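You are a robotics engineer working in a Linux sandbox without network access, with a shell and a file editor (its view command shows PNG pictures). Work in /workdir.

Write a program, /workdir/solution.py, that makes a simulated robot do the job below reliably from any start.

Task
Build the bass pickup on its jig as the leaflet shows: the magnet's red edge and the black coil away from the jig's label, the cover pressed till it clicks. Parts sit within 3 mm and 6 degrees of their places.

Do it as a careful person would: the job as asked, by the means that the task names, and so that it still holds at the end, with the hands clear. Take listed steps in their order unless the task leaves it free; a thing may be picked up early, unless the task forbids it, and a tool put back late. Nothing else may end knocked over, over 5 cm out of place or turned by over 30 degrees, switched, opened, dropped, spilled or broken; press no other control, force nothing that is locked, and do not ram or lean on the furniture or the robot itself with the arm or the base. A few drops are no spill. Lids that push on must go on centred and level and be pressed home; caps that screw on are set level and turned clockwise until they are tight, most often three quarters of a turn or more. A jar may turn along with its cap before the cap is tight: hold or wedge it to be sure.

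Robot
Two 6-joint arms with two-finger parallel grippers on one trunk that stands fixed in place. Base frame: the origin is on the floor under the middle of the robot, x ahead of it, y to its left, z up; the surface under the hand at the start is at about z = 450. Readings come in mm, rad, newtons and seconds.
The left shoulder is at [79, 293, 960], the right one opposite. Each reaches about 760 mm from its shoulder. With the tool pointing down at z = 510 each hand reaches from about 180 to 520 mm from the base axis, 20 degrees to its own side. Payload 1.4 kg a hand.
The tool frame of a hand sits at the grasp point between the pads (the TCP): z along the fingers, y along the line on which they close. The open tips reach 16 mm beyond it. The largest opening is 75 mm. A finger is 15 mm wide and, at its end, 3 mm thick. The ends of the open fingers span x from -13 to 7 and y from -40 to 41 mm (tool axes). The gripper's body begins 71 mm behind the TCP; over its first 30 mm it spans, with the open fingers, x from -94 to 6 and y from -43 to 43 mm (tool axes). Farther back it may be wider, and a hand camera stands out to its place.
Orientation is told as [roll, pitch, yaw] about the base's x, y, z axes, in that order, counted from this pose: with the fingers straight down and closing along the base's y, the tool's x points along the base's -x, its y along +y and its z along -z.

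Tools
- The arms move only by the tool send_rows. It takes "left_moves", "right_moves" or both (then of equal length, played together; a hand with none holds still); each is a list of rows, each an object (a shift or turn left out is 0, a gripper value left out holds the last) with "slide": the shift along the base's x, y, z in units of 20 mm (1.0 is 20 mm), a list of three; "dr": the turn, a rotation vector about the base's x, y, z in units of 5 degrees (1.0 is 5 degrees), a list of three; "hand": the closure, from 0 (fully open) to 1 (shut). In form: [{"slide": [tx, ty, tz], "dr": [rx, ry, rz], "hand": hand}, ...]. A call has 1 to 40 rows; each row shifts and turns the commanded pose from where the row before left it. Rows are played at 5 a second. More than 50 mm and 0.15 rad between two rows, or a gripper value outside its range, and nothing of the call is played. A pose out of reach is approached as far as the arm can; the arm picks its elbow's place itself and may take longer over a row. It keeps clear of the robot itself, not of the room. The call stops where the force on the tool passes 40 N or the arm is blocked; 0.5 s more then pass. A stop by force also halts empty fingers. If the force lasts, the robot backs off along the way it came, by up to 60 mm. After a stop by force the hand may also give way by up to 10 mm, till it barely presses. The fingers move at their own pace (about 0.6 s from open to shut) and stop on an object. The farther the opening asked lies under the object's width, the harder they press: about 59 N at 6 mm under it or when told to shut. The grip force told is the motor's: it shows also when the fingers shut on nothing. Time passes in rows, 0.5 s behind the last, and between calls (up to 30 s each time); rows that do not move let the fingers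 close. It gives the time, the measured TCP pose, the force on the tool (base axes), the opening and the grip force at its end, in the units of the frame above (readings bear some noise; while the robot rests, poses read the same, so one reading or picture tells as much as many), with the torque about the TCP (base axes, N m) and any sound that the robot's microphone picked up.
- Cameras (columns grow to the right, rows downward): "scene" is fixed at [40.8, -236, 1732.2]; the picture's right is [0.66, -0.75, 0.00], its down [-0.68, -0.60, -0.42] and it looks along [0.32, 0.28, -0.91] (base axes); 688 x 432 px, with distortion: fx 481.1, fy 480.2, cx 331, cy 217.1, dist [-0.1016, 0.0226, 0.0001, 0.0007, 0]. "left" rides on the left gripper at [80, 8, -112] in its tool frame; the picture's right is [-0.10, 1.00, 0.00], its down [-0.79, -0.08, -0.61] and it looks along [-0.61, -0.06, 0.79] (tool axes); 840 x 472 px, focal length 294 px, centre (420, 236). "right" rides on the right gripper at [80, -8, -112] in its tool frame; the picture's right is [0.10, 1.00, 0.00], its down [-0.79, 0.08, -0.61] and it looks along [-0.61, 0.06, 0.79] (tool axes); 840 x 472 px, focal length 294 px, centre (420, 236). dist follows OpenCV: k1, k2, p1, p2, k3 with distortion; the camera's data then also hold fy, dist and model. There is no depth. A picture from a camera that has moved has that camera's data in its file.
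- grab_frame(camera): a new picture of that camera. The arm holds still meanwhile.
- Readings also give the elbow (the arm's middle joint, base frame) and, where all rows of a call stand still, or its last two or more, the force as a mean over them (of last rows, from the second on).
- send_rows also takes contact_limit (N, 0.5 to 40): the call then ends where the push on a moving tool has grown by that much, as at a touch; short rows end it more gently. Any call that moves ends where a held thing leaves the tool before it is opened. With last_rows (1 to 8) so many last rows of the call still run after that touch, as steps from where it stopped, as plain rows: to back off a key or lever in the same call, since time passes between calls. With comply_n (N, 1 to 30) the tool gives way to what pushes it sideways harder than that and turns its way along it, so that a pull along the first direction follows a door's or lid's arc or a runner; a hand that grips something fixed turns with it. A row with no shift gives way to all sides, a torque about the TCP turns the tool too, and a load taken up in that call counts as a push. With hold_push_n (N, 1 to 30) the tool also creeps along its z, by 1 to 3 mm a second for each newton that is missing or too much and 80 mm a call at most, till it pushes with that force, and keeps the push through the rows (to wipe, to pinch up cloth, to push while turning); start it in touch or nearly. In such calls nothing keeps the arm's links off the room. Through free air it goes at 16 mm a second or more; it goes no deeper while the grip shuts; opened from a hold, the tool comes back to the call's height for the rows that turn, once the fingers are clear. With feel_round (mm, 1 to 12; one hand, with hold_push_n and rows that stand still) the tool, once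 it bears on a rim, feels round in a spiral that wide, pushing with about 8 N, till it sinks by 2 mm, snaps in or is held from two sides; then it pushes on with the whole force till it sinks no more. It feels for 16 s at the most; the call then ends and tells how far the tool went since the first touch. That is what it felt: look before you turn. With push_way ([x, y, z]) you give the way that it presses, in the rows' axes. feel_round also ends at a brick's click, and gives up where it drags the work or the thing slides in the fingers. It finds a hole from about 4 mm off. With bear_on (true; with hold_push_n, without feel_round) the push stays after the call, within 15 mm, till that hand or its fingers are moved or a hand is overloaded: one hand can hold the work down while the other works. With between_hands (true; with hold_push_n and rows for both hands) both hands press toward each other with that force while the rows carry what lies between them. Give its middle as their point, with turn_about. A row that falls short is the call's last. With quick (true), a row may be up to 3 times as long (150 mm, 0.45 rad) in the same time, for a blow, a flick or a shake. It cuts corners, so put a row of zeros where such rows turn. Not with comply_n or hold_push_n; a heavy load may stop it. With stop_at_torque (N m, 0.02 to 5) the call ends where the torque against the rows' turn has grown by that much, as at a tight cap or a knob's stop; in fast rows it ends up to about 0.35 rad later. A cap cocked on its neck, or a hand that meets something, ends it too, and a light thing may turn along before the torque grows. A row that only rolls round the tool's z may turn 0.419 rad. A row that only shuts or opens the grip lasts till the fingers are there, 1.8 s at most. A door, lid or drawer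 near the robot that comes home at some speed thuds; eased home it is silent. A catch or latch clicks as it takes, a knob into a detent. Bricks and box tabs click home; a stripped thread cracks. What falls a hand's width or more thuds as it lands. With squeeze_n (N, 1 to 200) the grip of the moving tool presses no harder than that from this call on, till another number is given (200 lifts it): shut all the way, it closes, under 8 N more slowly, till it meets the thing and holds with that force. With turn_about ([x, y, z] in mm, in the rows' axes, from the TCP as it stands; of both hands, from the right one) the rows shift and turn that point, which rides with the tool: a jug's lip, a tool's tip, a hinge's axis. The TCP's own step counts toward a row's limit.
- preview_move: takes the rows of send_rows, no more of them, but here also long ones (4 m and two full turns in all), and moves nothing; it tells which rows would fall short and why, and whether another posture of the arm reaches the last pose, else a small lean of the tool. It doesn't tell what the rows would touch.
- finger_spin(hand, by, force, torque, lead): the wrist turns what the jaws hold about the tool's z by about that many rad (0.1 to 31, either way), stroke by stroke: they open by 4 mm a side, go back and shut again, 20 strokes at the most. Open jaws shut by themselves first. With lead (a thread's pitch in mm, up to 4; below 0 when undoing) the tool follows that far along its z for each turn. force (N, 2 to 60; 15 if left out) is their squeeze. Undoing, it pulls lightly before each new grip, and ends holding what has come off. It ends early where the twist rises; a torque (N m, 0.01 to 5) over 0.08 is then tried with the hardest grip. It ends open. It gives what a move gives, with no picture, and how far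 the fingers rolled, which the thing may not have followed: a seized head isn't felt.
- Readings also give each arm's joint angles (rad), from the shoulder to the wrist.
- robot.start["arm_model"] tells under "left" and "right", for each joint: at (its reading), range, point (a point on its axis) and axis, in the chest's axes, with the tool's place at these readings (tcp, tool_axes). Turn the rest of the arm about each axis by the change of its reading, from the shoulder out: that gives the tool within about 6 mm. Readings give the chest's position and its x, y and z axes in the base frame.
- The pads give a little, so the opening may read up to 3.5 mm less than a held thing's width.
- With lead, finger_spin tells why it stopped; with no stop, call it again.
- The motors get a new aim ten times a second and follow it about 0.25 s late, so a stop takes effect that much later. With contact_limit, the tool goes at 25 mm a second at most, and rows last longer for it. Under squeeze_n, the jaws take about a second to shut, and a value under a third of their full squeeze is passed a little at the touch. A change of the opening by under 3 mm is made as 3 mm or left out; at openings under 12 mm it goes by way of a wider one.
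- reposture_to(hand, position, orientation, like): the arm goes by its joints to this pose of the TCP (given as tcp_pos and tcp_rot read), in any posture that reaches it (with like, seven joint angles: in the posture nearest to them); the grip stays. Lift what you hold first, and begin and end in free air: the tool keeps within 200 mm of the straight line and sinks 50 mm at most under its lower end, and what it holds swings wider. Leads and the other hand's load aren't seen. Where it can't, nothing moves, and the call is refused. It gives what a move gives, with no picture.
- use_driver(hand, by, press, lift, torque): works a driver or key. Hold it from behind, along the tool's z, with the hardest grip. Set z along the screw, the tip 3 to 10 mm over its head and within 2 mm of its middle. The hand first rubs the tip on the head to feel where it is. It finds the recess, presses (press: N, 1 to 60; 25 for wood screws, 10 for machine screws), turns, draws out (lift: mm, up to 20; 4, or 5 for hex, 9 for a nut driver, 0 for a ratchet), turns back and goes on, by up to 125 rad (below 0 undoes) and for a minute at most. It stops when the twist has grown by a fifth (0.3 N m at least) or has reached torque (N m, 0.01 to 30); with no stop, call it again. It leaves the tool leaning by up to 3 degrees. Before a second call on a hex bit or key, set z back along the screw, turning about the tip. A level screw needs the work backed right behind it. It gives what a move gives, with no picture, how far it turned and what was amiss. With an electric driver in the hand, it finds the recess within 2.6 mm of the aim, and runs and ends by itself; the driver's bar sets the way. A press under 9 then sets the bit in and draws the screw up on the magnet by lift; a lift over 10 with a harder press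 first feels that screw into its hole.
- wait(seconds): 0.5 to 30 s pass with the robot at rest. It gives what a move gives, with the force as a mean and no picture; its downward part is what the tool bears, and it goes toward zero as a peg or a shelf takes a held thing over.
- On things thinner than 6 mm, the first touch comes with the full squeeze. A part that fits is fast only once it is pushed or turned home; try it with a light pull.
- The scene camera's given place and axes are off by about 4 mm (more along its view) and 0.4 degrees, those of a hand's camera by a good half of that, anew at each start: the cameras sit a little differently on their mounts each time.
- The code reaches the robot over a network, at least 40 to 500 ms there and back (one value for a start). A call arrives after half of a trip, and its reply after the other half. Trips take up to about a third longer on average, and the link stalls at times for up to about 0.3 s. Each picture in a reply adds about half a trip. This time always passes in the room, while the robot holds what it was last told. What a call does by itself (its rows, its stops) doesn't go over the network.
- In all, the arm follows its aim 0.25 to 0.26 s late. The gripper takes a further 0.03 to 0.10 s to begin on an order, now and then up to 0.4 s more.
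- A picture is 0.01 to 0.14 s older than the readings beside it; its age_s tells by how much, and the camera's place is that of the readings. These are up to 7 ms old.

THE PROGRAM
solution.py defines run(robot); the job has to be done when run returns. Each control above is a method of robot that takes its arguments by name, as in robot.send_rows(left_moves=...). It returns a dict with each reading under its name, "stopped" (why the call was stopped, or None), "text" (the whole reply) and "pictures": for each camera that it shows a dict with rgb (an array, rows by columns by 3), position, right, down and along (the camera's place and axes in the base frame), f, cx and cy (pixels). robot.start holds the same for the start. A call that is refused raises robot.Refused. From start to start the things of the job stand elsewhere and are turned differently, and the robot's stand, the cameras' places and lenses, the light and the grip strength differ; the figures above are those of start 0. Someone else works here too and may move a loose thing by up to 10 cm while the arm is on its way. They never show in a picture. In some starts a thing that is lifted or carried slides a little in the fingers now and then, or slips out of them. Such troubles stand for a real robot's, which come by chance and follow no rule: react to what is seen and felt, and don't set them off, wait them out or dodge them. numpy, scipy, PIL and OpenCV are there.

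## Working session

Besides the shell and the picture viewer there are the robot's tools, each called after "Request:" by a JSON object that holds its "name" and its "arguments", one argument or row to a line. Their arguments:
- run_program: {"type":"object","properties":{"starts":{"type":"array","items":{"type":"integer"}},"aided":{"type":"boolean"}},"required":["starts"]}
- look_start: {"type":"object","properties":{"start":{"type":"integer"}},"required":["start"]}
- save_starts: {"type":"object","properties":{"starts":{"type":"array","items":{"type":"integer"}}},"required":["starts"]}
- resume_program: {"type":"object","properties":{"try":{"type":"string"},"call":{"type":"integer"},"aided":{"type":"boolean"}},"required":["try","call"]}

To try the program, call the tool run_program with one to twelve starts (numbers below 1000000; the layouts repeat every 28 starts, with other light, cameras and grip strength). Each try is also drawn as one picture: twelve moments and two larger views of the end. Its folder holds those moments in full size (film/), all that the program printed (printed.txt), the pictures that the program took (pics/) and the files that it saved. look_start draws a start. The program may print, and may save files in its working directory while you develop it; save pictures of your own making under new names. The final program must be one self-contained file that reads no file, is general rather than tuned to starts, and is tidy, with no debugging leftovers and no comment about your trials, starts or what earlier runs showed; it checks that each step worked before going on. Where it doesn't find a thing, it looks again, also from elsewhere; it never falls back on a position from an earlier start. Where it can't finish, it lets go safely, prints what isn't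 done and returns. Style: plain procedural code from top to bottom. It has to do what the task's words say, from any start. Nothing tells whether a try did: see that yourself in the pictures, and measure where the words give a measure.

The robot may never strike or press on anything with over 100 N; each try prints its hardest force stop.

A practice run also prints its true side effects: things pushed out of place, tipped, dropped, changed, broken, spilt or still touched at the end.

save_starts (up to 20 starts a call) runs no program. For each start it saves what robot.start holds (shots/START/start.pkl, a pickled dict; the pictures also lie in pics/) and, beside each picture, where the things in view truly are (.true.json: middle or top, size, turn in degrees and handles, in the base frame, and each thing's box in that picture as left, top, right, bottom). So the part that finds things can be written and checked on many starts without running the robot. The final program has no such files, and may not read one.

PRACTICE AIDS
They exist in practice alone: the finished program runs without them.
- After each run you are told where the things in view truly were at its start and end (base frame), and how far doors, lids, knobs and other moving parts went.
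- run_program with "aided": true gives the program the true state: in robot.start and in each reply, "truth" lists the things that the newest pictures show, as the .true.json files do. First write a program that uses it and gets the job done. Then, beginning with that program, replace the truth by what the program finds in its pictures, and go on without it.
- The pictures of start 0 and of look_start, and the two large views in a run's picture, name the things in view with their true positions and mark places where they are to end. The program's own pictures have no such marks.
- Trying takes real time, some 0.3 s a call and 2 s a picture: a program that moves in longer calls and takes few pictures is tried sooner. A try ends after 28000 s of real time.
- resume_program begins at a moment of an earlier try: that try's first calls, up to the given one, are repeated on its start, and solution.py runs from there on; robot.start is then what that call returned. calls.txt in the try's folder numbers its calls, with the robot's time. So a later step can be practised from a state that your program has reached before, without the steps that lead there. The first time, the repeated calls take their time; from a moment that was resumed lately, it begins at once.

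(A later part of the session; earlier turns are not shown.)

```bash
cd /workdir && cat src/f_plan.py src/g_act.py src/h_job.py
```

```text
# ---------------------------------------------------------------- planning

LEANS = rad(np.arange(-45, 56, 5))
SKEWS = rad([0, 15, -15, 30, -30, 45, -45])
GAPS = (6.0, 3.0)           # room between an open finger and the part
DETOUR = 4.0                # cost of setting a part down and gripping it anew
BODY_FRONT, BODY_TOP = 179.0, 908.0
BULK = box_corners([[-94, -43, -110, 8, 43, -71], [-94, -30, -71, -70, 30, -50], [66, -21, -130, 92, 21, -104],
                    [-82, -38, -200, -6, 38, -110]]).reshape(-1, 3)


def gripper_points():
    """Points on the shut gripper, and how far each moves for one mm of opening."""
    points = []
    for z in np.r_[np.arange(FINGER_TIP, -30, -4), -38, -48, -60]:
        front, back, thickness = (np.interp(-z, -FINGER_PROFILE[:, 0], FINGER_PROFILE[:, k]) for k in (1, 2, 3))
        points += [(x, j * y, z, j / 2) for x in np.linspace(back, front + 0.5, min(2 + int((front - back) / 5), 9))
                   for y in (0, thickness) for j in BOTH]
    points += [tuple(point) + (0,) for point in BULK]
    points += [(x, y, z, 0) for x, z in ((92, -104), (79, -98), (92, -130), (66, -104)) for y in range(-21, 22, 7)]
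    return np.array(points)


GRIPPER = gripper_points()


def gripper_at(tools, openings):
    points = GRIPPER[:, :3] + np.multiply.outer(np.multiply.outer(openings, GRIPPER[:, 3]), [0, 1, 0])
    return carry(tools, points)


def clearance(tools, openings, but=None):
    """For each tool pose, the least room between the gripper and the bench or a known thing."""
    points = gripper_at(tools, np.broadcast_to(openings, len(tools))).astype(np.float32)
    margins = 0.03 * np.maximum(FINGER_TIP - 10 - GRIPPER[:, 2], 0)
    room = points[..., 2] - BENCH_Z + 2.5 * (margins == 0)
    for thing in THINGS.values():
        if thing is not but:
            corners = carry(thing["pose"], box_corners(thing["shape"]["boxes"]).reshape(-1, 3))
            near = ((points > corners.min(0) - 10) & (points < corners.max(0) + 10)).all(-1)
            local, boxes = carry(inv(thing["pose"]), points[near])[:, None], thing["shape"]["boxes"]
            outside = np.maximum(boxes[:, :3] - local, local - boxes[:, 3:])
            away = norm(np.maximum(outside, 0), axis=2) + np.minimum(outside.max(2), 0)
            room[near] = np.minimum(room[near], away.min(1))
    return (room - margins).min(1)


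def reach_cost(hand, tools):
    """How near the arm comes to its limits, the bench and the robot's body; infinite beyond them."""
    stack = tools.reshape(-1, 4, 4)
    room = np.minimum(joint_room(joints_for(hand, stack)), joint_room(joints_for(hand, shift(z=50) @ stack)) + 0.02)
    bulk = carry(stack, BULK)
    ahead = np.where(bulk[..., 2] < BODY_TOP + 30, bulk[..., 0], 999).min(1) - BODY_FRONT
    ahead = np.minimum(ahead, stack[:, 0, 3] - BODY_FRONT)
    above = bulk[..., 2].min(1) - BENCH_Z
    cost = 0.15 / np.maximum(room, 1e-3) + np.maximum(1 - ahead / 12, 0) ** 2 + np.maximum(1 - above / 12, 0) ** 2
    return np.where((room > 0.03) & (ahead > -10) & (above > 2), cost, np.inf).reshape(tools.shape[:-2])


def pose_cost(hand, tools, openings, but=None):
    """The cost of reach and of tight room together."""
    cost = reach_cost(hand, tools)
    able = np.isfinite(cost)
    room = clearance(tools[able], np.broadcast_to(openings, cost.shape)[able], but)
    cost[able] += np.where(room > 0, 3 * np.maximum(1 - room / 4.5, 0) ** 2, np.inf)
    return cost


def lean_cost(tools):
    """An upright hand sees best where a part goes."""
    return ((np.arcsin(-tools[..., 2, 0]) + rad(5)) / rad(28)) ** 2


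def grasps_of(kind):
    """Tool poses in a part's frame, with the widths there and their costs."""
    grasps, widths, costs = [], [], []
    for x, y, z, yaw, width, cost in GRIPS[kind]:
        for turn in (yaw, yaw + np.pi)[:1 if kind == "pole" else 2]:
            for lean in LEANS:
                lift = 5 * abs(np.sin(lean)) * (kind != "pole")
                grasps.append(hand_pose(x, y, z + lift, turn, lean) @ shift(-0.6, 0, -FINGER_TIP))
                widths.append(width)
                costs.append(cost + (x * np.cos(turn) + y * np.sin(turn)) / 30)
    return np.array(grasps), np.array(widths), np.array(costs)


def same_turns(kind):
    """The turns about its upright axis that leave a part as it was."""
    return spin(2, rad(np.arange(0, 360, {"pole": 15, "magnet": 360}.get(kind, 180))))


def same_poses(thing):
    """The poses that describe the thing equally well: a pole may be rolled, or turned end for end."""
    pose = thing["pose"]
    if thing["kind"] != "pole":
        return pose[None]
    ends = [pose, pose @ shift(z=POLE_HEIGHT) @ spin(0, np.pi)]
    if abs(pose[2, 2]) > 0.95:
        return ends[int(pose[2, 2] < 0)] @ same_turns("pole")
    return np.array([end @ spin(2, np.arctan2(end[2, 1], end[2, 0]) + half) for end in ends for half in (0, np.pi)])


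def free_spots(thing):
    """Poses in which the thing could lie on the bare bench, each with a cost for being crowded."""
    taken = ~JOB["bare"] & ~footprint(thing, 10)
    for other in THINGS.values():
        if other is not thing:
            taken |= footprint(other, 0)
    room = cv2.distanceTransform((~taken).astype(np.uint8), cv2.DIST_L2, 3) * CELL
    pitch = 50 if thing["kind"] == "pole" else 25
    spots = np.array([on_bench(x, y, turn) for x in range(270, 560, pitch) for y in range(-300, 301, pitch)
                      for turn in rad(np.arange(0, 360, 30))])
    half_x, half_y = thing["shape"]["size"][:2]
    points = [(x, y, 0) for x in np.linspace(-half_x, half_x, 7) for y in (-half_y, 0, half_y)]
    margins = sample(room, cell_of(carry(spots, points))).min(1)
    return spots[margins > 14], (30 / margins[margins > 14]) ** 2


def places_for(step):
    """The poses that complete a step, as offsets from the part that it builds on."""
    return shift(*step["at"]) @ same_turns(step["kind"])


def placing_cost(hand, thing, step, grasps, widths):
    """The cost of each way to complete the step (rows) with each grasp (columns)."""
    tools = (THINGS[step["on"]]["pose"] @ places_for(step) @ shift(z=step["drop"]))[:, None] @ grasps
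    return pose_cost(hand, tools, widths + 7, thing) + lean_cost(tools)


def stopovers(thing, step):
    """Free spots from which the step can be completed, with the cost of doing so."""
    grasps, widths, costs = grasps_of(thing["kind"])
    spots, crowding = free_spots(thing)
    remaining = np.full(len(spots), np.inf)
    for hand in SIDE:
        placing = placing_cost(hand, thing, step, grasps, widths).min(0) + costs
        best = np.argsort(placing)[:12]
        for turn in same_turns(thing["kind"])[::6]:
            again = reach_cost(hand, spots[:, None] @ turn @ grasps[best])
            remaining = np.minimum(remaining, (again + placing[best]).min(1))
    able = np.isfinite(remaining)
    return spots[able], (remaining + crowding + DETOUR)[able]


def within_reach(hand, tool):
    """Asks the robot whether it could play this pose, coming from above."""
    arm = ARMS[hand]
    q = joints_for(hand, tool)
    goal = tool_at(hand, q - joint_error(hand, q), True)
    path = [arm["command"], joints_for(hand, shift(z=70) @ goal, True)]
    poses = [tool_at(hand, q, True) for q in np.linspace(*path, 5)] + [shift(z=-3) @ goal]
    if np.isnan(poses).any():
        return False
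    reply = JOB["robot"].preview_move(**{hand + "_moves": [row_between(a, b) for a, b in zip(poses, poses[1:])]})
    return "would fall short" not in reply["text"]


def choose_grasp(thing, step):
    """The best way to pick the thing up for this step, or None."""
    grasps, widths, costs = grasps_of(thing["kind"])
    spots, remaining = stopovers(thing, step)
    poses = same_poses(thing)
    options = []
    for hand in SIDE:
        onward = placing_cost(hand, thing, step, grasps, widths).min(0)
        for skew in SKEWS[:1 if thing["kind"] in ("pole", "ring") else None]:
            if abs(skew) / rad(10) + 2 * (skew != 0) > min([option[0] for option in options], default=np.inf):
                break
            approaches = grasps.copy()
            approaches[:, :3, :3] = spin(2, skew)[:3, :3] @ grasps[:, :3, :3]
            approaches[:, :3, 3] = carry(grasps, [[0, 0, FINGER_TIP]])[:, 0] - FINGER_TIP * approaches[:, :3, 2]
            for gap in GAPS:
                openings = np.minimum(widths / np.cos(skew) + 16 * abs(np.tan(skew)) + 2 * gap, FULL_OPENING)
                picking = pose_cost(hand, poses[:, None] @ approaches, openings) + costs
                picking += abs(skew) / rad(10) + 2 * (skew != 0) + 0.3 * lean_cost(grasps)
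                for flat in np.argsort(picking, axis=None)[:60]:
                    p, g = np.unravel_index(flat, picking.shape)
                    if np.isfinite(picking[p, g]):
                        further = onward[g]
                        if further > DETOUR and len(spots):
                            further = min(further, (reach_cost(hand, spots @ grasps[g]) + remaining).min())
                        options.append((picking[p, g] + further, {
                            "hand": hand, "pose": poses[p], "approach": approaches[g], "grasp": grasps[g],
                            "opening": openings[g], "width": widths[g]}))
    for cost, plan in sorted(options, key=lambda option: option[0])[:25]:
        if np.isfinite(cost) and within_reach(plan["hand"], plan["pose"] @ plan["approach"]):
            return dict(plan, cost=cost)
    return None


def choose_place(hand, step):
    """Where the held thing goes next: a thing to go by, an offset from it, and whether that ends the step."""
    thing = JOB["held"]
    grasp = inv(thing["grip"])
    options = [(cost, THINGS[step["on"]], offset, True) for offset, cost in zip(
        places_for(step), placing_cost(hand, thing, step, grasp[None], thing["width"])[:, 0])]
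    if min(option[0] for option in options) > DETOUR:
        spots, remaining = stopovers(thing, step)
        costs = pose_cost(hand, spots @ grasp, thing["width"] + 10, thing) + remaining
        options += [(cost, THINGS["jig"], inv(THINGS["jig"]["pose"]) @ spot, False) for spot, cost in zip(spots, costs)]
    for cost, base, offset, final in sorted(options, key=lambda option: option[0])[:25]:
        if np.isfinite(cost) and within_reach(hand, base["pose"] @ offset @ shift(z=step["drop"] * final) @ grasp):
            return base, offset, final
    return None


# ---------------------------------------------------------------- looking and handling

SURVEY = (   # for the left hand: x, y, z, yaw and lean
    (260, 270, 880, 0, -8), (260, 80, 880, 0, -8), (380, 90, 880, 0, -3), (380, 290, 880, 0, -5),
    (500, 290, 870, 0, 0), (530, 110, 870, -10, 15), (540, 230, 860, -80, 10), (420, 130, 910, -90, 0),
    (290, 130, 880, -80, 10), (430, 150, 870, 55, 0), (430, 60, 850, -90, 10), (420, 30, 840, -80, 30),
    (420, 40, 850, -20, 20), (400, 40, 880, 40, 15))
CARRY_Z = BENCH_Z + 56       # everything on the bench is lower than this
HOVER = 4.0
IN_HAND = spread([0.5, 0.15, 1.0], [0.5, 2.0, 0.5])
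SLIPPED = spread([2.5, 0.3, 2.5], [0.7, 5.0, 0.7])
PRESENT = {"pole": 0.25}     # the share of its edges that shows a thing to be there


def lowest_point(hand, tool):
    points = gripper_at(tool, ARMS[hand]["opening"])
    if JOB["held"]:
        corners = box_corners(JOB["held"]["shape"]["boxes"]).reshape(-1, 3)
        points = np.vstack([points, carry(tool @ JOB["held"]["grip"], corners)])
    return points[:, 2].min()


def raised(hand, tool):
    """The pose above this one at which the hand and its load clear everything."""
    return shift(z=max(CARRY_Z - lowest_point(hand, tool), 0)) @ tool


def swing_to(hand, pose, opening=None):
    """Moves over everything on the bench, evenly in the joints."""
    if lowest_point(hand, tool_pose(hand)) < CARRY_Z - 6:
        slide_to(hand, raised(hand, tool_pose(hand)), 8)
    ARMS[hand]["bias"] = np.zeros(6)
    here, there = true_joints(hand), joints_for(hand, pose)
    if np.isnan(there).any():
        return False
    count = 2 + int(max(1.6 * row_size(row_between(tool_at(hand, here), pose)), abs(there - here).max() / 0.1))
    path = np.linspace(here, there, count + 1)[1:]
    higher = joints_for(hand, np.array([raised(hand, tool_at(hand, q)) for q in path]))
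    return follow(hand, np.where(np.isnan(higher).any(1)[:, None], path, higher), opening)


def park(hand):
    swing_to(hand, hand_pose(270, SIDE[hand] * 420, 970, 0, 0), FULL_OPENING)


def use(hand):
    """Clears the other hand away."""
    for other in SIDE:
        if other != hand and tool_pose(other)[2, 3] < 950:
            park(other)


def take_view(hand):
    return make_view(hand, JOB["robot"].grab_frame(camera=hand)["pictures"][hand])


def survey():
    """Tours the bench with both cameras and finds what is on it."""
    views = []
    for hand, side in SIDE.items():
        use(hand)
        for k, (x, y, z, yaw, lean) in enumerate(SURVEY):
            swing_to(hand, hand_pose(x, side * y, z, rad(side * yaw), rad(lean)), FULL_OPENING * (k % 4 == 0))
            views.append(take_view(hand))
    return find_everything(views)


def near_things(view):
    return [thing for thing in THINGS.values()
            if thing is not JOB["held"] and norm(thing["pose"][:3, 3] - view["pose"][:3, 3]) < 380]


def fit_held(view):
    """Measures how the held thing lies in the fingers."""
    held, tool, bias = JOB["held"], view["tool"], view["bias"]
    view["bias"] = np.zeros(6)
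    place_view(view)
    inward = twist_map(inv(held["first grip"]))
    held.update(pose=view["tool"] @ held["grip"], prior=view["tool"] @ held["first grip"],
                spread=inward @ IN_HAND @ inward.T)
    twist, held["score"] = search([view], held, inward @ SLIPPED @ inward.T, (2.5, 1.2), 600, 20)
    held["pose"] = held["pose"] @ twist_pose(twist)
    adjust([view], [held], (2, 1.5, 1.5), looseness=1e-3)
    held["grip"] = inv(view["tool"]) @ held["pose"]
    view["bias"] = bias
    place_view(view)
    held["pose"] = tool @ held["grip"]


def look(hand, sought=None, scope=1.0):
    """Takes a picture and corrects by it the hand's pose, the held thing's and that of a sought thing.

    Gives the share of the sought thing's edges that the picture shows.
    """
    view = take_view(hand)
    if JOB["held"]:
        fit_held(view)
    adjust([view], [thing for thing in near_things(view) if thing is not sought], (5, 3, 2, 1.5), looseness=3)
    score = 0.0
    if sought:
        twist, score = search([view], sought, sought["freedom"] * 0.1 * scope ** 2 + KNOWN, (3, 1.5), 900, 25)
        if score > PRESENT.get(sought["kind"], 0.45):
            sought["pose"] = sought["pose"] @ twist_pose(twist)
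            sought["spread"] = sought["freedom"]
            adjust([view], near_things(view), (2, 1.5), looseness=3)
            settle(sought)
    ARMS[hand]["bias"] = view["bias"]
    if JOB["held"]:
        JOB["held"]["pose"] = view["tool"] @ JOB["held"]["grip"]
    return score


def still_there(hand, thing):
    return look(hand, thing) > PRESENT.get(thing["kind"], 0.45)


def holding(hand):
    """Whether the fingers' opening still fits the held thing; if not, it counts as lost."""
    if JOB["held"] and not -4.5 < ARMS[hand]["opening"] - JOB["held"]["width"] < 2.5:
        JOB["held"] = None
    return JOB["held"] is not None


def pick(thing, plan):
    """Looks at the thing, straddles it, looks again and grips it. Tells whether it is held."""
    hand, approach = plan["hand"], plan["approach"]
    thing["pose"] = plan["pose"]
    settle(thing)
    use(hand)
    if not swing_to(hand, raised(hand, thing["pose"] @ approach), plan["opening"]):
        return False
    for height in (CARRY_Z - BENCH_Z - 22, 0):
        if not still_there(hand, thing):
            return False
        top = carry(thing["pose"], box_corners(thing["shape"]["boxes"]).reshape(-1, 3))[:, 2].max()
        height = height and top + 5 - lowest_point(hand, thing["pose"] @ approach)
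        if not height:
            trim(hand, shift(z=5) @ thing["pose"] @ approach, [0, 0, FINGER_TIP], [9, 9, 9, 9, 9, 9])
        slide_to(hand, shift(z=height) @ thing["pose"] @ approach)
    trim(hand, thing["pose"] @ approach, [0, 0, FINGER_TIP], [1, 0.9, 1, 1.2, 1.0, 1.2])
    look(hand, thing, 0.5)
    off = pose_twist(inv(tool_pose(hand)) @ thing["pose"] @ approach)
    if norm(off[:3]) > 5:
        return False
    set_fingers(hand, 0)
    grip = twist_pose(off * [1, 0, 1, 0, 1, 0]) @ inv(plan["grasp"])
    thing.update({"grip": grip, "first grip": grip, "width": plan["width"]})
    JOB["held"] = thing
    if holding(hand):
        slide_to(hand, raised(hand, tool_pose(hand)))
    return holding(hand)


def height_over(hand, base, offset):
    """How high the held thing's underside is over its place."""
    return (inv(base["pose"] @ offset) @ tool_pose(hand) @ JOB["held"]["grip"])[2, 3]


def tool_for(base, offset, height):
    return base["pose"] @ offset @ shift(z=height) @ inv(JOB["held"]["grip"])


def shoulder_turn(hand, q, point, depth):
    """The turn of the shoulder alone that lowers a point of the tool by this depth."""
    tool, points, axes = arm_chain(hand, q)
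    return np.eye(6)[1] * depth / -np.cross(axes[1], carry(tool, point) - points[1])[2]


def enter(hand, base, offset, step):
    """Lines the held thing up over its guides and lowers it onto them. Tells whether it went on."""
    held, entry = JOB["held"], step["entry"]
    q = joints_for(hand, tool_for(base, offset, entry))
    slide_to(hand, tool_at(hand, q - shoulder_turn(hand, q, held["grip"][:3, 3], HOVER)), 4)
    for _ in range(4):
        if not holding(hand):
            return False
        look(hand)
        if trim(hand, tool_for(base, offset, entry), held["grip"][:3, 3], [99, 99, 99, 0.25, 0.25, 0.25]):
            break
    depth = min(entry - step["drop"] + 1.5, 6)
    for _ in range(3):
        q = true_joints(hand)
        turn = shoulder_turn(hand, q, held["grip"][:3, 3], height_over(hand, base, offset) - entry + depth)
        follow(hand, q + np.linspace(0, 1, 6)[1:, None] * turn, relax=False)
        if height_over(hand, base, offset) < entry - 1.6:
            return True
        depth += 2
    return False


def let_go(hand):
    """Opens the fingers as far as there is room, and lifts them away."""
    held = JOB["held"]
    openings = np.minimum(held["width"] + np.array([10, 7, 5]), FULL_OPENING)
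    room = clearance(np.tile(shift(z=2) @ tool_pose(hand), (3, 1, 1)), openings, held)
    held["pose"] = tool_pose(hand) @ held["grip"]
    set_fingers(hand, openings[np.minimum(room, 1).argmax()])
    JOB["held"] = None
    slide_to(hand, raised(hand, tool_pose(hand)), 5)


def place(hand, base, offset, step):
    """Brings the held thing to its place, or without a step to a spot on the bench. Tells whether it got there."""
    held = JOB["held"]
    swing_to(hand, raised(hand, tool_for(base, offset, step["entry"] + 10 if step else 0)))
    for _ in range(5):
        if not holding(hand):
            return False
        look(hand)
        if not step or enter(hand, base, offset, step):
            break
        if holding(hand):
            slide_to(hand, tool_for(base, offset, step["entry"] + 12))
    else:
        return False
    slide_to(hand, tool_for(base, offset, (step["drop"] if step else 0) - 1.5), 3)
    if not holding(hand):
        return False
    let_go(hand)
    held["pose"] = base["pose"] @ offset
    held["freedom"] = STANDING if held["kind"] == "pole" else ON_BENCH
    settle(held)
    return True


# ---------------------------------------------------------------- the job

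def step_of(name, kind, on, at, entry, drop=0.0):
    """A part goes to a place on another. Its guides begin at the height entry; it is let go at the height drop."""
    return {"name": name, "kind": kind, "on": on, "at": at, "entry": entry, "drop": drop}


STEPS = [step_of("plate", "plate", "jig", (0, 0, 15), 12),
         step_of("magnet", "magnet", "plate", (0, 0, 2.5), 4),
         step_of("cream coil", "coil", "plate", (0, -12, 10.5), 8.5),
         step_of("black coil", "coil", "plate", (0, 12, 10.5), 8.5, 5.8)]
STEPS += [step_of("pole", "pole", coil, (x, 0, -8), 20, 12) for coil in ("black coil", "cream coil") for x in POLE_HOLES]
STEPS += [step_of("cover", "cover", "plate", (0, 0, 2.5), 24),
          step_of("ring", "ring", "cover", (0, 0, 0), 23, 18)]


def seated(hand, thing, step):
    """Looks whether the thing lies in its place."""
    thing["freedom"] = spread([1, 1, 6], [2, 2, 1.5])
    if not still_there(hand, thing):
        return False
    off = min((pose_twist(inv(THINGS[step["on"]]["pose"] @ offset) @ thing["pose"]) for offset in places_for(step)),
              key=lambda twist: norm(twist[3:]))
    thing["off"] = off
    return norm(off[:3]) < 2 and norm(off[3:5]) < rad(3)


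def build_in(step):
    """Tries once to carry out a step. Tells whether it is done."""
    candidates = loose_poles() if step["kind"] == "pole" else [THINGS.get(step["name"])]
    for thing in filter(None, candidates):
        plan = choose_grasp(thing, step)
        if plan:
            break
    else:
        survey()
        return False
    hand = plan["hand"]
    if not pick(thing, plan):
        set_fingers(hand, plan["opening"])
        survey()
        return False
    look(hand)
    base, offset, final = choose_place(hand, step)
    if not place(hand, base, offset, step if final else None):
        raise RuntimeError("not placed")
    if final:
        thing["loose"] = False
        seated(hand, thing, step)
    return final


def run(robot):
    set_up(robot)
    for hand in SIDE:
        park(hand)
    survey()
    for step in STEPS:
        if not any(build_in(step) for _ in range(4)):
            print("Not done:", step["name"])
            break
    for hand in SIDE:
        park(hand)
```

```bash
cd /workdir && cat dev/hooks.py dev/lib.py dev/plan.py tmp/mont.py tmp/crop.py; ls runs runs/014_start0 | head -60
```

```text
# ======== dev hooks
import pickle as _pk, traceback as _tb, copy as _cp, time as _tm
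np.set_printoptions(precision=2,suppress=True,linewidth=200)
_LOG=[];_OUT=[]
def _p(*a):
    _OUT.append(f"{JOB['reply']['time_s']:6.0f} "+' '.join(f'{x:.2f}' if isinstance(x,float) else str(x) for x in a))
def _d(t): return np.r_[t[:3],np.degrees(t[3:])].round(1)
def _snap(): return {n:{k:v for k,v in t.items() if k!='shape'} for n,t in THINGS.items()},_cp.deepcopy(ARMS),JOB['held'] and JOB['held']['name']
def _wrap(name,after=None,before=None):
    f=globals()[name]
    def g(*a,**k):
        b=before(*a,**k) if before else None
        r=f(*a,**k)
        if after: after(r,b,*a,**k)
        return r
    globals()[name]=g
_make=make_view
def make_view(hand,picture):
    _LOG.append(dict(hand=hand,pic=dict(picture,rgb=cv2.imencode('.png',picture['rgb'])[1]),state=_snap(),t=JOB['reply']['time_s']))
    JOB['view']=_make(hand,picture);return JOB['view']
def _look(r,b,hand,sought=None,scope=1.0):
    _LOG[-1].update(after=_snap(),sought=sought and sought['name'],scope=scope,score=r);h=JOB['held']
    _p(f'  look#{len(_LOG)-1}','dtool',_d(pose_twist(inv(b[0])@tool_pose(hand)))[:3],*(('score',float(r),'moved',_d(pose_twist(inv(b[1])@sought['pose']))) if sought else ()),
       *(('held',float(h['score']),_d(pose_twist(h['grip']@inv(h['first grip'])))) if h else ()))
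_wrap('look',_look,lambda hand,sought=None,scope=1:(tool_pose(hand),sought and sought['pose']))
def _survey(r,b):
    _LOG[-1].update(after=_snap(),survey=True,bare=JOB.get('bare'))
    _p(f'SURVEY#{len(_LOG)-1}',r,{n[:7]:round(float(t['score']),2) for n,t in THINGS.items() if 'score' in t and (t['loose'] or n=='rest')})
_wrap('survey',_survey)
def _desc(T): return f"({T[0,3]:.0f},{T[1,3]:.0f}) yaw{np.degrees(np.arctan2(-T[0,1],T[1,1])):.0f} lean{np.degrees(np.arcsin(-T[2,0])):.0f}"
_wrap('choose_grasp',lambda r,b,thing,step:_p('PLAN',thing['name'],*((r['hand'],float(r['cost']),_desc(r['pose']@r['approach']),'tip',carry(r['grasp'],[.6,0,16]).round(),'skew',np.degrees(norm(pose_twist(inv(r['grasp'])@r['approach'])[3:])).round(),'open',round(r['opening'])) if r else ('none',))))
_wrap('choose_place',lambda r,b,hand,step:_p(' to',r and (r[0]['name'],r[2],_desc(r[0]['pose']@r[1]@inv(JOB['held']['grip'])))))
_wrap('pick',lambda r,b,thing,plan:_p(' pick',r,'open',ARMS[plan['hand']]['opening'],'off',_d(pose_twist(thing['grip']@plan['grasp'])) if r else ''))
_wrap('enter',lambda r,b,hand,base,offset,step:_p('  enter',r,*((_d(pose_twist(inv(base['pose']@offset@shift(z=step['entry']))@tool_pose(hand)@JOB['held']['grip'])),JOB['reply'][hand+'_wrist_force']) if JOB['held'] else ())))
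_wrap('place',lambda r,b,*a:_p(' place',r))
_wrap('seated',lambda r,b,hand,thing,step:_p(' SEATED',thing['name'],r,_d(thing['off']) if 'off' in thing else None))
_wrap('reset_command',None,lambda hand:_p('  !!CUT',[l for l in JOB['reply']['text'].split('\n') if not l.startswith(('left_','right_','chest','time')) and 'allow' not in l]))
_NUD=[]
_wrap('nudge',lambda r,b,hand,change:_NUD.append((hand,change,b[1],ARMS[hand]['q']-b[0])),lambda hand,change:(ARMS[hand]['q'],ARMS[hand]['pulse'].copy()))
_wrap('trim',lambda r,b,hand,goal,point,tol:r or _p('   trim',len(_NUD)-b[0],b[1][[1,3,4,5]],'->',steering(hand,goal,point)[1][[1,3,4,5]]),lambda hand,goal,point,tol:(len(_NUD),steering(hand,goal,point)[1]))
def _snd(r,b,hand,*a,**k):
    for l in JOB['reply']['text'].split('\n'):
        if not l.startswith(('left','right','chest','time','stopped')) and l.strip(): _p('  >>',l)
_wrap('play',_snd)
_run=run
def run(robot):
    t0=_tm.time()
    try: _run(robot)
    except Exception: _OUT.append(_tb.format_exc())
    _pk.dump((_LOG,_NUD),open('log.pkl','wb'));open('out.txt','w').write('\n'.join(_OUT)+'\n')
    print('real',round(_tm.time()-t0),'seated',sum('SEATED' in l and 'True' in l for l in _OUT),'surveys',sum('SURVEY' in l for l in _OUT),'misses',sum('enter False' in l for l in _OUT),_OUT[-1][-150:] if 'Traceback' in _OUT[-1] else '')
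# dev: loads src parts into one namespace
import glob,pickle,sys,time,os
def load_src(ns,upto='z'):
    for f in sorted(glob.glob('/workdir/src/*.py')):
        if os.path.basename(f)[0]<=upto: exec(compile(open(f).read(),f,'exec'),ns)
load_src(globals())
np.set_printoptions(precision=2,suppress=True,linewidth=170)
class FakeRobot: pass
def load_survey(run):
    out,st,cams=pickle.load(open(f'/workdir/runs/{run}/survey.pkl','rb'))
    r=FakeRobot();r.start=dict(st,pictures=cams);set_up(r)
    for o in out: o['pic']['rgb']=cv2.imdecode(o['pic']['rgb'],1)
    return out
def survey_views(run):
    out=load_survey(run);V=[]
    for o in out:
        a=ARMS[o['hand']];a['q']=o['q'];a['opening']=o['opening']
        v=make_view(o['hand'],o['pic']);v['tag']=o['tag'];V.append(v)
    return V
def truth(start):
    import json
    T=[]
    for f in glob.glob(f'/workdir/shots/{start%28}/**/*.true.json',recursive=True):
        d=json.load(open(f));d=d if isinstance(d,list) else d['things']
        for t in d:
            if not any(t['name']==u['name'] and t['centre']==u['centre'] for u in T): T.append(t)
    return T
def overlay(view,things=None,sc=1,crop=None,mask=True,r=1):
    im=view['rgb'][...,::-1].copy();o=np.zeros(2)
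    if mask:
        e=cv2.morphologyEx(view['free'].astype(np.uint8),cv2.MORPH_GRADIENT,np.ones((2,2)));im[e>0]=(0,255,0)
    if crop is not None:
        o=np.clip(np.array(crop[:2])-np.array(crop[2:])/2,0,np.array(im.shape[1::-1])-crop[2:]).astype(int);im=im[o[1]:o[1]+crop[3],o[0]:o[0]+crop[2]]
    im=cv2.resize(im,None,fx=sc,fy=sc,interpolation=cv2.INTER_CUBIC if sc>=1 else cv2.INTER_AREA)
    for t in (THINGS.values() if things is None else things):
        e=visible_edges(view,t)
        for p in project(view,carry(t['pose'],e[:,:3])): cv2.circle(im,tuple((((p-o+.5)*sc-.5)*16).astype(int).tolist()),int(12*r),(255,0,255),-1,cv2.LINE_AA,4)
    return im
def montage(ims,nc,out='/workdir/tmp/a.png'):
    ims=list(ims)
    while len(ims)%nc: ims.append(ims[0]*0)
    cv2.imwrite(out,np.vstack([np.hstack(ims[i:i+nc]) for i in range(0,len(ims),nc)]))
def calibrated(run,tag='cal'):
    V=survey_views(run);T,E,B=pickle.load(open(f'/workdir/tmp/{tag}_{run}.pkl','rb'))
    for n,t in T.items(): t['shape']=SHAPES[t['kind']];THINGS[n]=t
    for h in SIDE: ARMS[h]['errors']=E[h]
    for v,b in zip(V,B): v['bias']=b;place_view(v)
    return V
def save_cal(run,V,tag='cal'): pickle.dump((dict(THINGS),{h:ARMS[h]['errors'] for h in SIDE},[v['bias'] for v in V]),open(f'/workdir/tmp/{tag}_{run}.pkl','wb'))
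def ortho_img(V,pose,hx,hy,z,res=.33,grid=10):
    G=np.stack(np.meshgrid(np.arange(-hx,hx,res),np.arange(hy,-hy,-res),[z],indexing='xy'),-1)[:,:,0];G=carry(pose,G)
    A=0;W=1e-9
    for v in V:
        p=project(v,G).astype(np.float32);w=sample(v['free'],p)*(200/norm(G-v['pose'][:3,3],axis=2))**6
        A=A+w[...,None]*cv2.remap(tones(v),p[...,0],p[...,1],1);W=W+w
    im=np.clip(np.exp(A/W[...,None])*135-10,0,255).astype(np.uint8)[...,::-1].copy()
    for x in np.arange(-200,201,grid):
        for y in np.arange(-200,201,grid): cv2.circle(im,(int((x+hx)/res),int((hy-y)/res)),1 if x or y else 3,(255,0,255),-1)
    return im
TN={'base plate':'plate','bar magnet':'magnet','black coil':'black coil','cream coil':'cream coil','mounting ring':'ring','pickup cover':'cover'}
def centre(t): return carry(t['pose'],[0,0,{'plate':9.5}.get(t['kind'],t['shape']['size'][2]/2)])
def tilt(t): return np.degrees(np.arccos(t['pose'][2,2]))
def truth_frame(run):
    TT=truth(int(run.split('start')[1]));T={TN[t['name']]:t for t in TT if t['name'] in TN and TN[t['name']] in THINGS}
    B=np.array([centre(THINGS[n])[:2] for n in T]);A=np.array([T[n]['centre'][:2] for n in T])
    a,b=A-A.mean(0),B-B.mean(0);th=np.arctan2((a[:,0]*b[:,1]-a[:,1]*b[:,0]).sum(),(a*b).sum())
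    G=shift(*B.mean(0))@spin(2,th)@shift(*-A.mean(0))
    return G,[dict(t,centre=carry(G,t['centre'])) for t in TT]
def load_log(run):
    global LOG,NUD
    LOG,NUD=pickle.load(open(f'/workdir/runs/{run}/log.pkl','rb'));JOB.update(held=None,misses=[],clicked=False,robot=None);return LOG,NUD
def restore(st):
    import copy
    T,A,h=copy.deepcopy(st);THINGS.clear();ARMS.update(A)
    for n,t in T.items(): t['shape']=SHAPES[t['kind']];THINGS[n]=t
    JOB['held']=THINGS[h] if h else None
def log_view(k,after=True):
    e=LOG[k];restore(e['after'] if after and 'after' in e and 'survey' not in e else e['state'])
    v=make_view(e['hand'],dict(e['pic'],rgb=cv2.imdecode(e['pic']['rgb'],1)))
    if JOB['held']: JOB['held']['pose']=v['tool']@JOB['held']['grip']
    return v
def show(run,ks,nc=2,sc=2,size=(420,280),c=(420,170),**kw):
    load_log(run);ims=[]
    for k in ks:
        im=overlay(log_view(k),sc=sc,crop=c+size,**kw);cv2.putText(im,str(k),(5,25),0,.8,(0,255,255),2);ims.append(im)
    montage(ims,nc)
import sys;sys.path.insert(0,'dev')
import lib
from lib import *
lib.within_reach=lambda *a:True
def desc(T): return f"yaw{np.degrees(np.arctan2(-T[1,1],T[0,1]))+90:.0f} lean{np.degrees(np.arcsin(-T[2,0])):.0f}"
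def dry(verbose=True):
    for step in STEPS:
        for k in range(3):
            t0=time.time()
            thing=THINGS[step['name']] if step['kind']!='pole' else loose_poles()[0]
            plan=choose_grasp(thing,step)
            if plan is None: print('  ',thing['name'],'NO GRASP',thing['pose'][:2,3]);break
            thing.update(pose=plan['pose'],grip=inv(plan['grasp']),width=plan['width']);JOB['held']=thing
            pl=choose_place(plan['hand'],step);JOB['held']=None
            if pl is None: print('  ',thing['name'],'NO PLACE');break
            T=plan['pose']@plan['approach'];thing['pose']=pl[0]['pose']@pl[1]
            skew=np.degrees(norm(pose_twist(inv(plan['grasp'])@plan['approach'])[3:]))
            if verbose or not pl[2] or plan['cost']>6: print('  ',thing['name'],plan['hand'],f"{plan['cost']:.1f}",T[:2,3].round(),desc(T),'tip',carry(plan['grasp'],[.6,0,16]).round(),f"skew{skew:.0f} open{plan['opening']:.0f}",'->',desc(thing['pose']@plan['grasp']),'' if pl[2] else ('via',thing['pose'][:2,3]),f'{time.time()-t0:.0f}s')
            if pl[2]: break
        thing['pose']=THINGS[step['on']]['pose']@places_for(step)[0];thing['loose']=False
if __name__=='__main__':
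  for run in sys.argv[2:]:
    calibrated(run,'all');JOB.update(pickle.load(open(f'tmp/job_{run}.pkl','rb')));print(run);dry(sys.argv[1]=='v')
import sys,cv2,numpy as np
out=sys.argv[1]; nc=int(sys.argv[2]); sc=float(sys.argv[3]); fs=sys.argv[4:]
ims=[]
for f in fs:
    im=cv2.imread(f); im=cv2.resize(im,(int(840*sc),int(472*sc)),interpolation=cv2.INTER_AREA if sc<1 else cv2.INTER_CUBIC)
    cv2.putText(im,f.split('/')[-1][:-4],(5,18),0,.6,(0,255,255),2); ims.append(im)
while len(ims)%nc: ims.append(ims[0]*0)
cv2.imwrite(out,np.vstack([np.hstack(ims[i:i+nc]) for i in range(0,len(ims),nc)]))
import sys,cv2,numpy as np
# crop.py out ncols scale x0,y0,x1,y1 files (file may carry :x0,y0)
out=sys.argv[1]; nc=int(sys.argv[2]); sc=float(sys.argv[3]); b=list(map(int,sys.argv[4].split(','))); ims=[]
for f in sys.argv[5:]:
    x0,y0,x1,y1=b
    if ':' in f:
        f,o=f.split(':');a,c=map(int,o.split(','));x0,y0,x1,y1=a,c,a+x1-x0,c+y1-y0
    im=cv2.copyMakeBorder(cv2.imread(f),0,300,0,300,0)[y0:y1,x0:x1]; im=cv2.resize(im,None,fx=sc,fy=sc,interpolation=cv2.INTER_CUBIC)
    cv2.putText(im,f.split('/')[-1][:-4],(5,18),0,.6,(0,255,255),2); ims.append(im)
while len(ims)%nc: ims.append(ims[0]*0)
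cv2.imwrite(out,np.vstack([np.hstack(ims[i:i+nc]) for i in range(0,len(ims),nc)]))
runs:
003_start3
004_start3
005_start2
006_start2
007_start6
008_start18
008_start6
009_start18
009_start6
009_start9
010_start0
011_start1
011_start12
011_start16
011_start21
012_start0
013_start0
014_start0
014_start21

runs/014_start0:
calls.txt
film
film.png
log.pkl
out.txt
pics
printed.txt
solution.py
```

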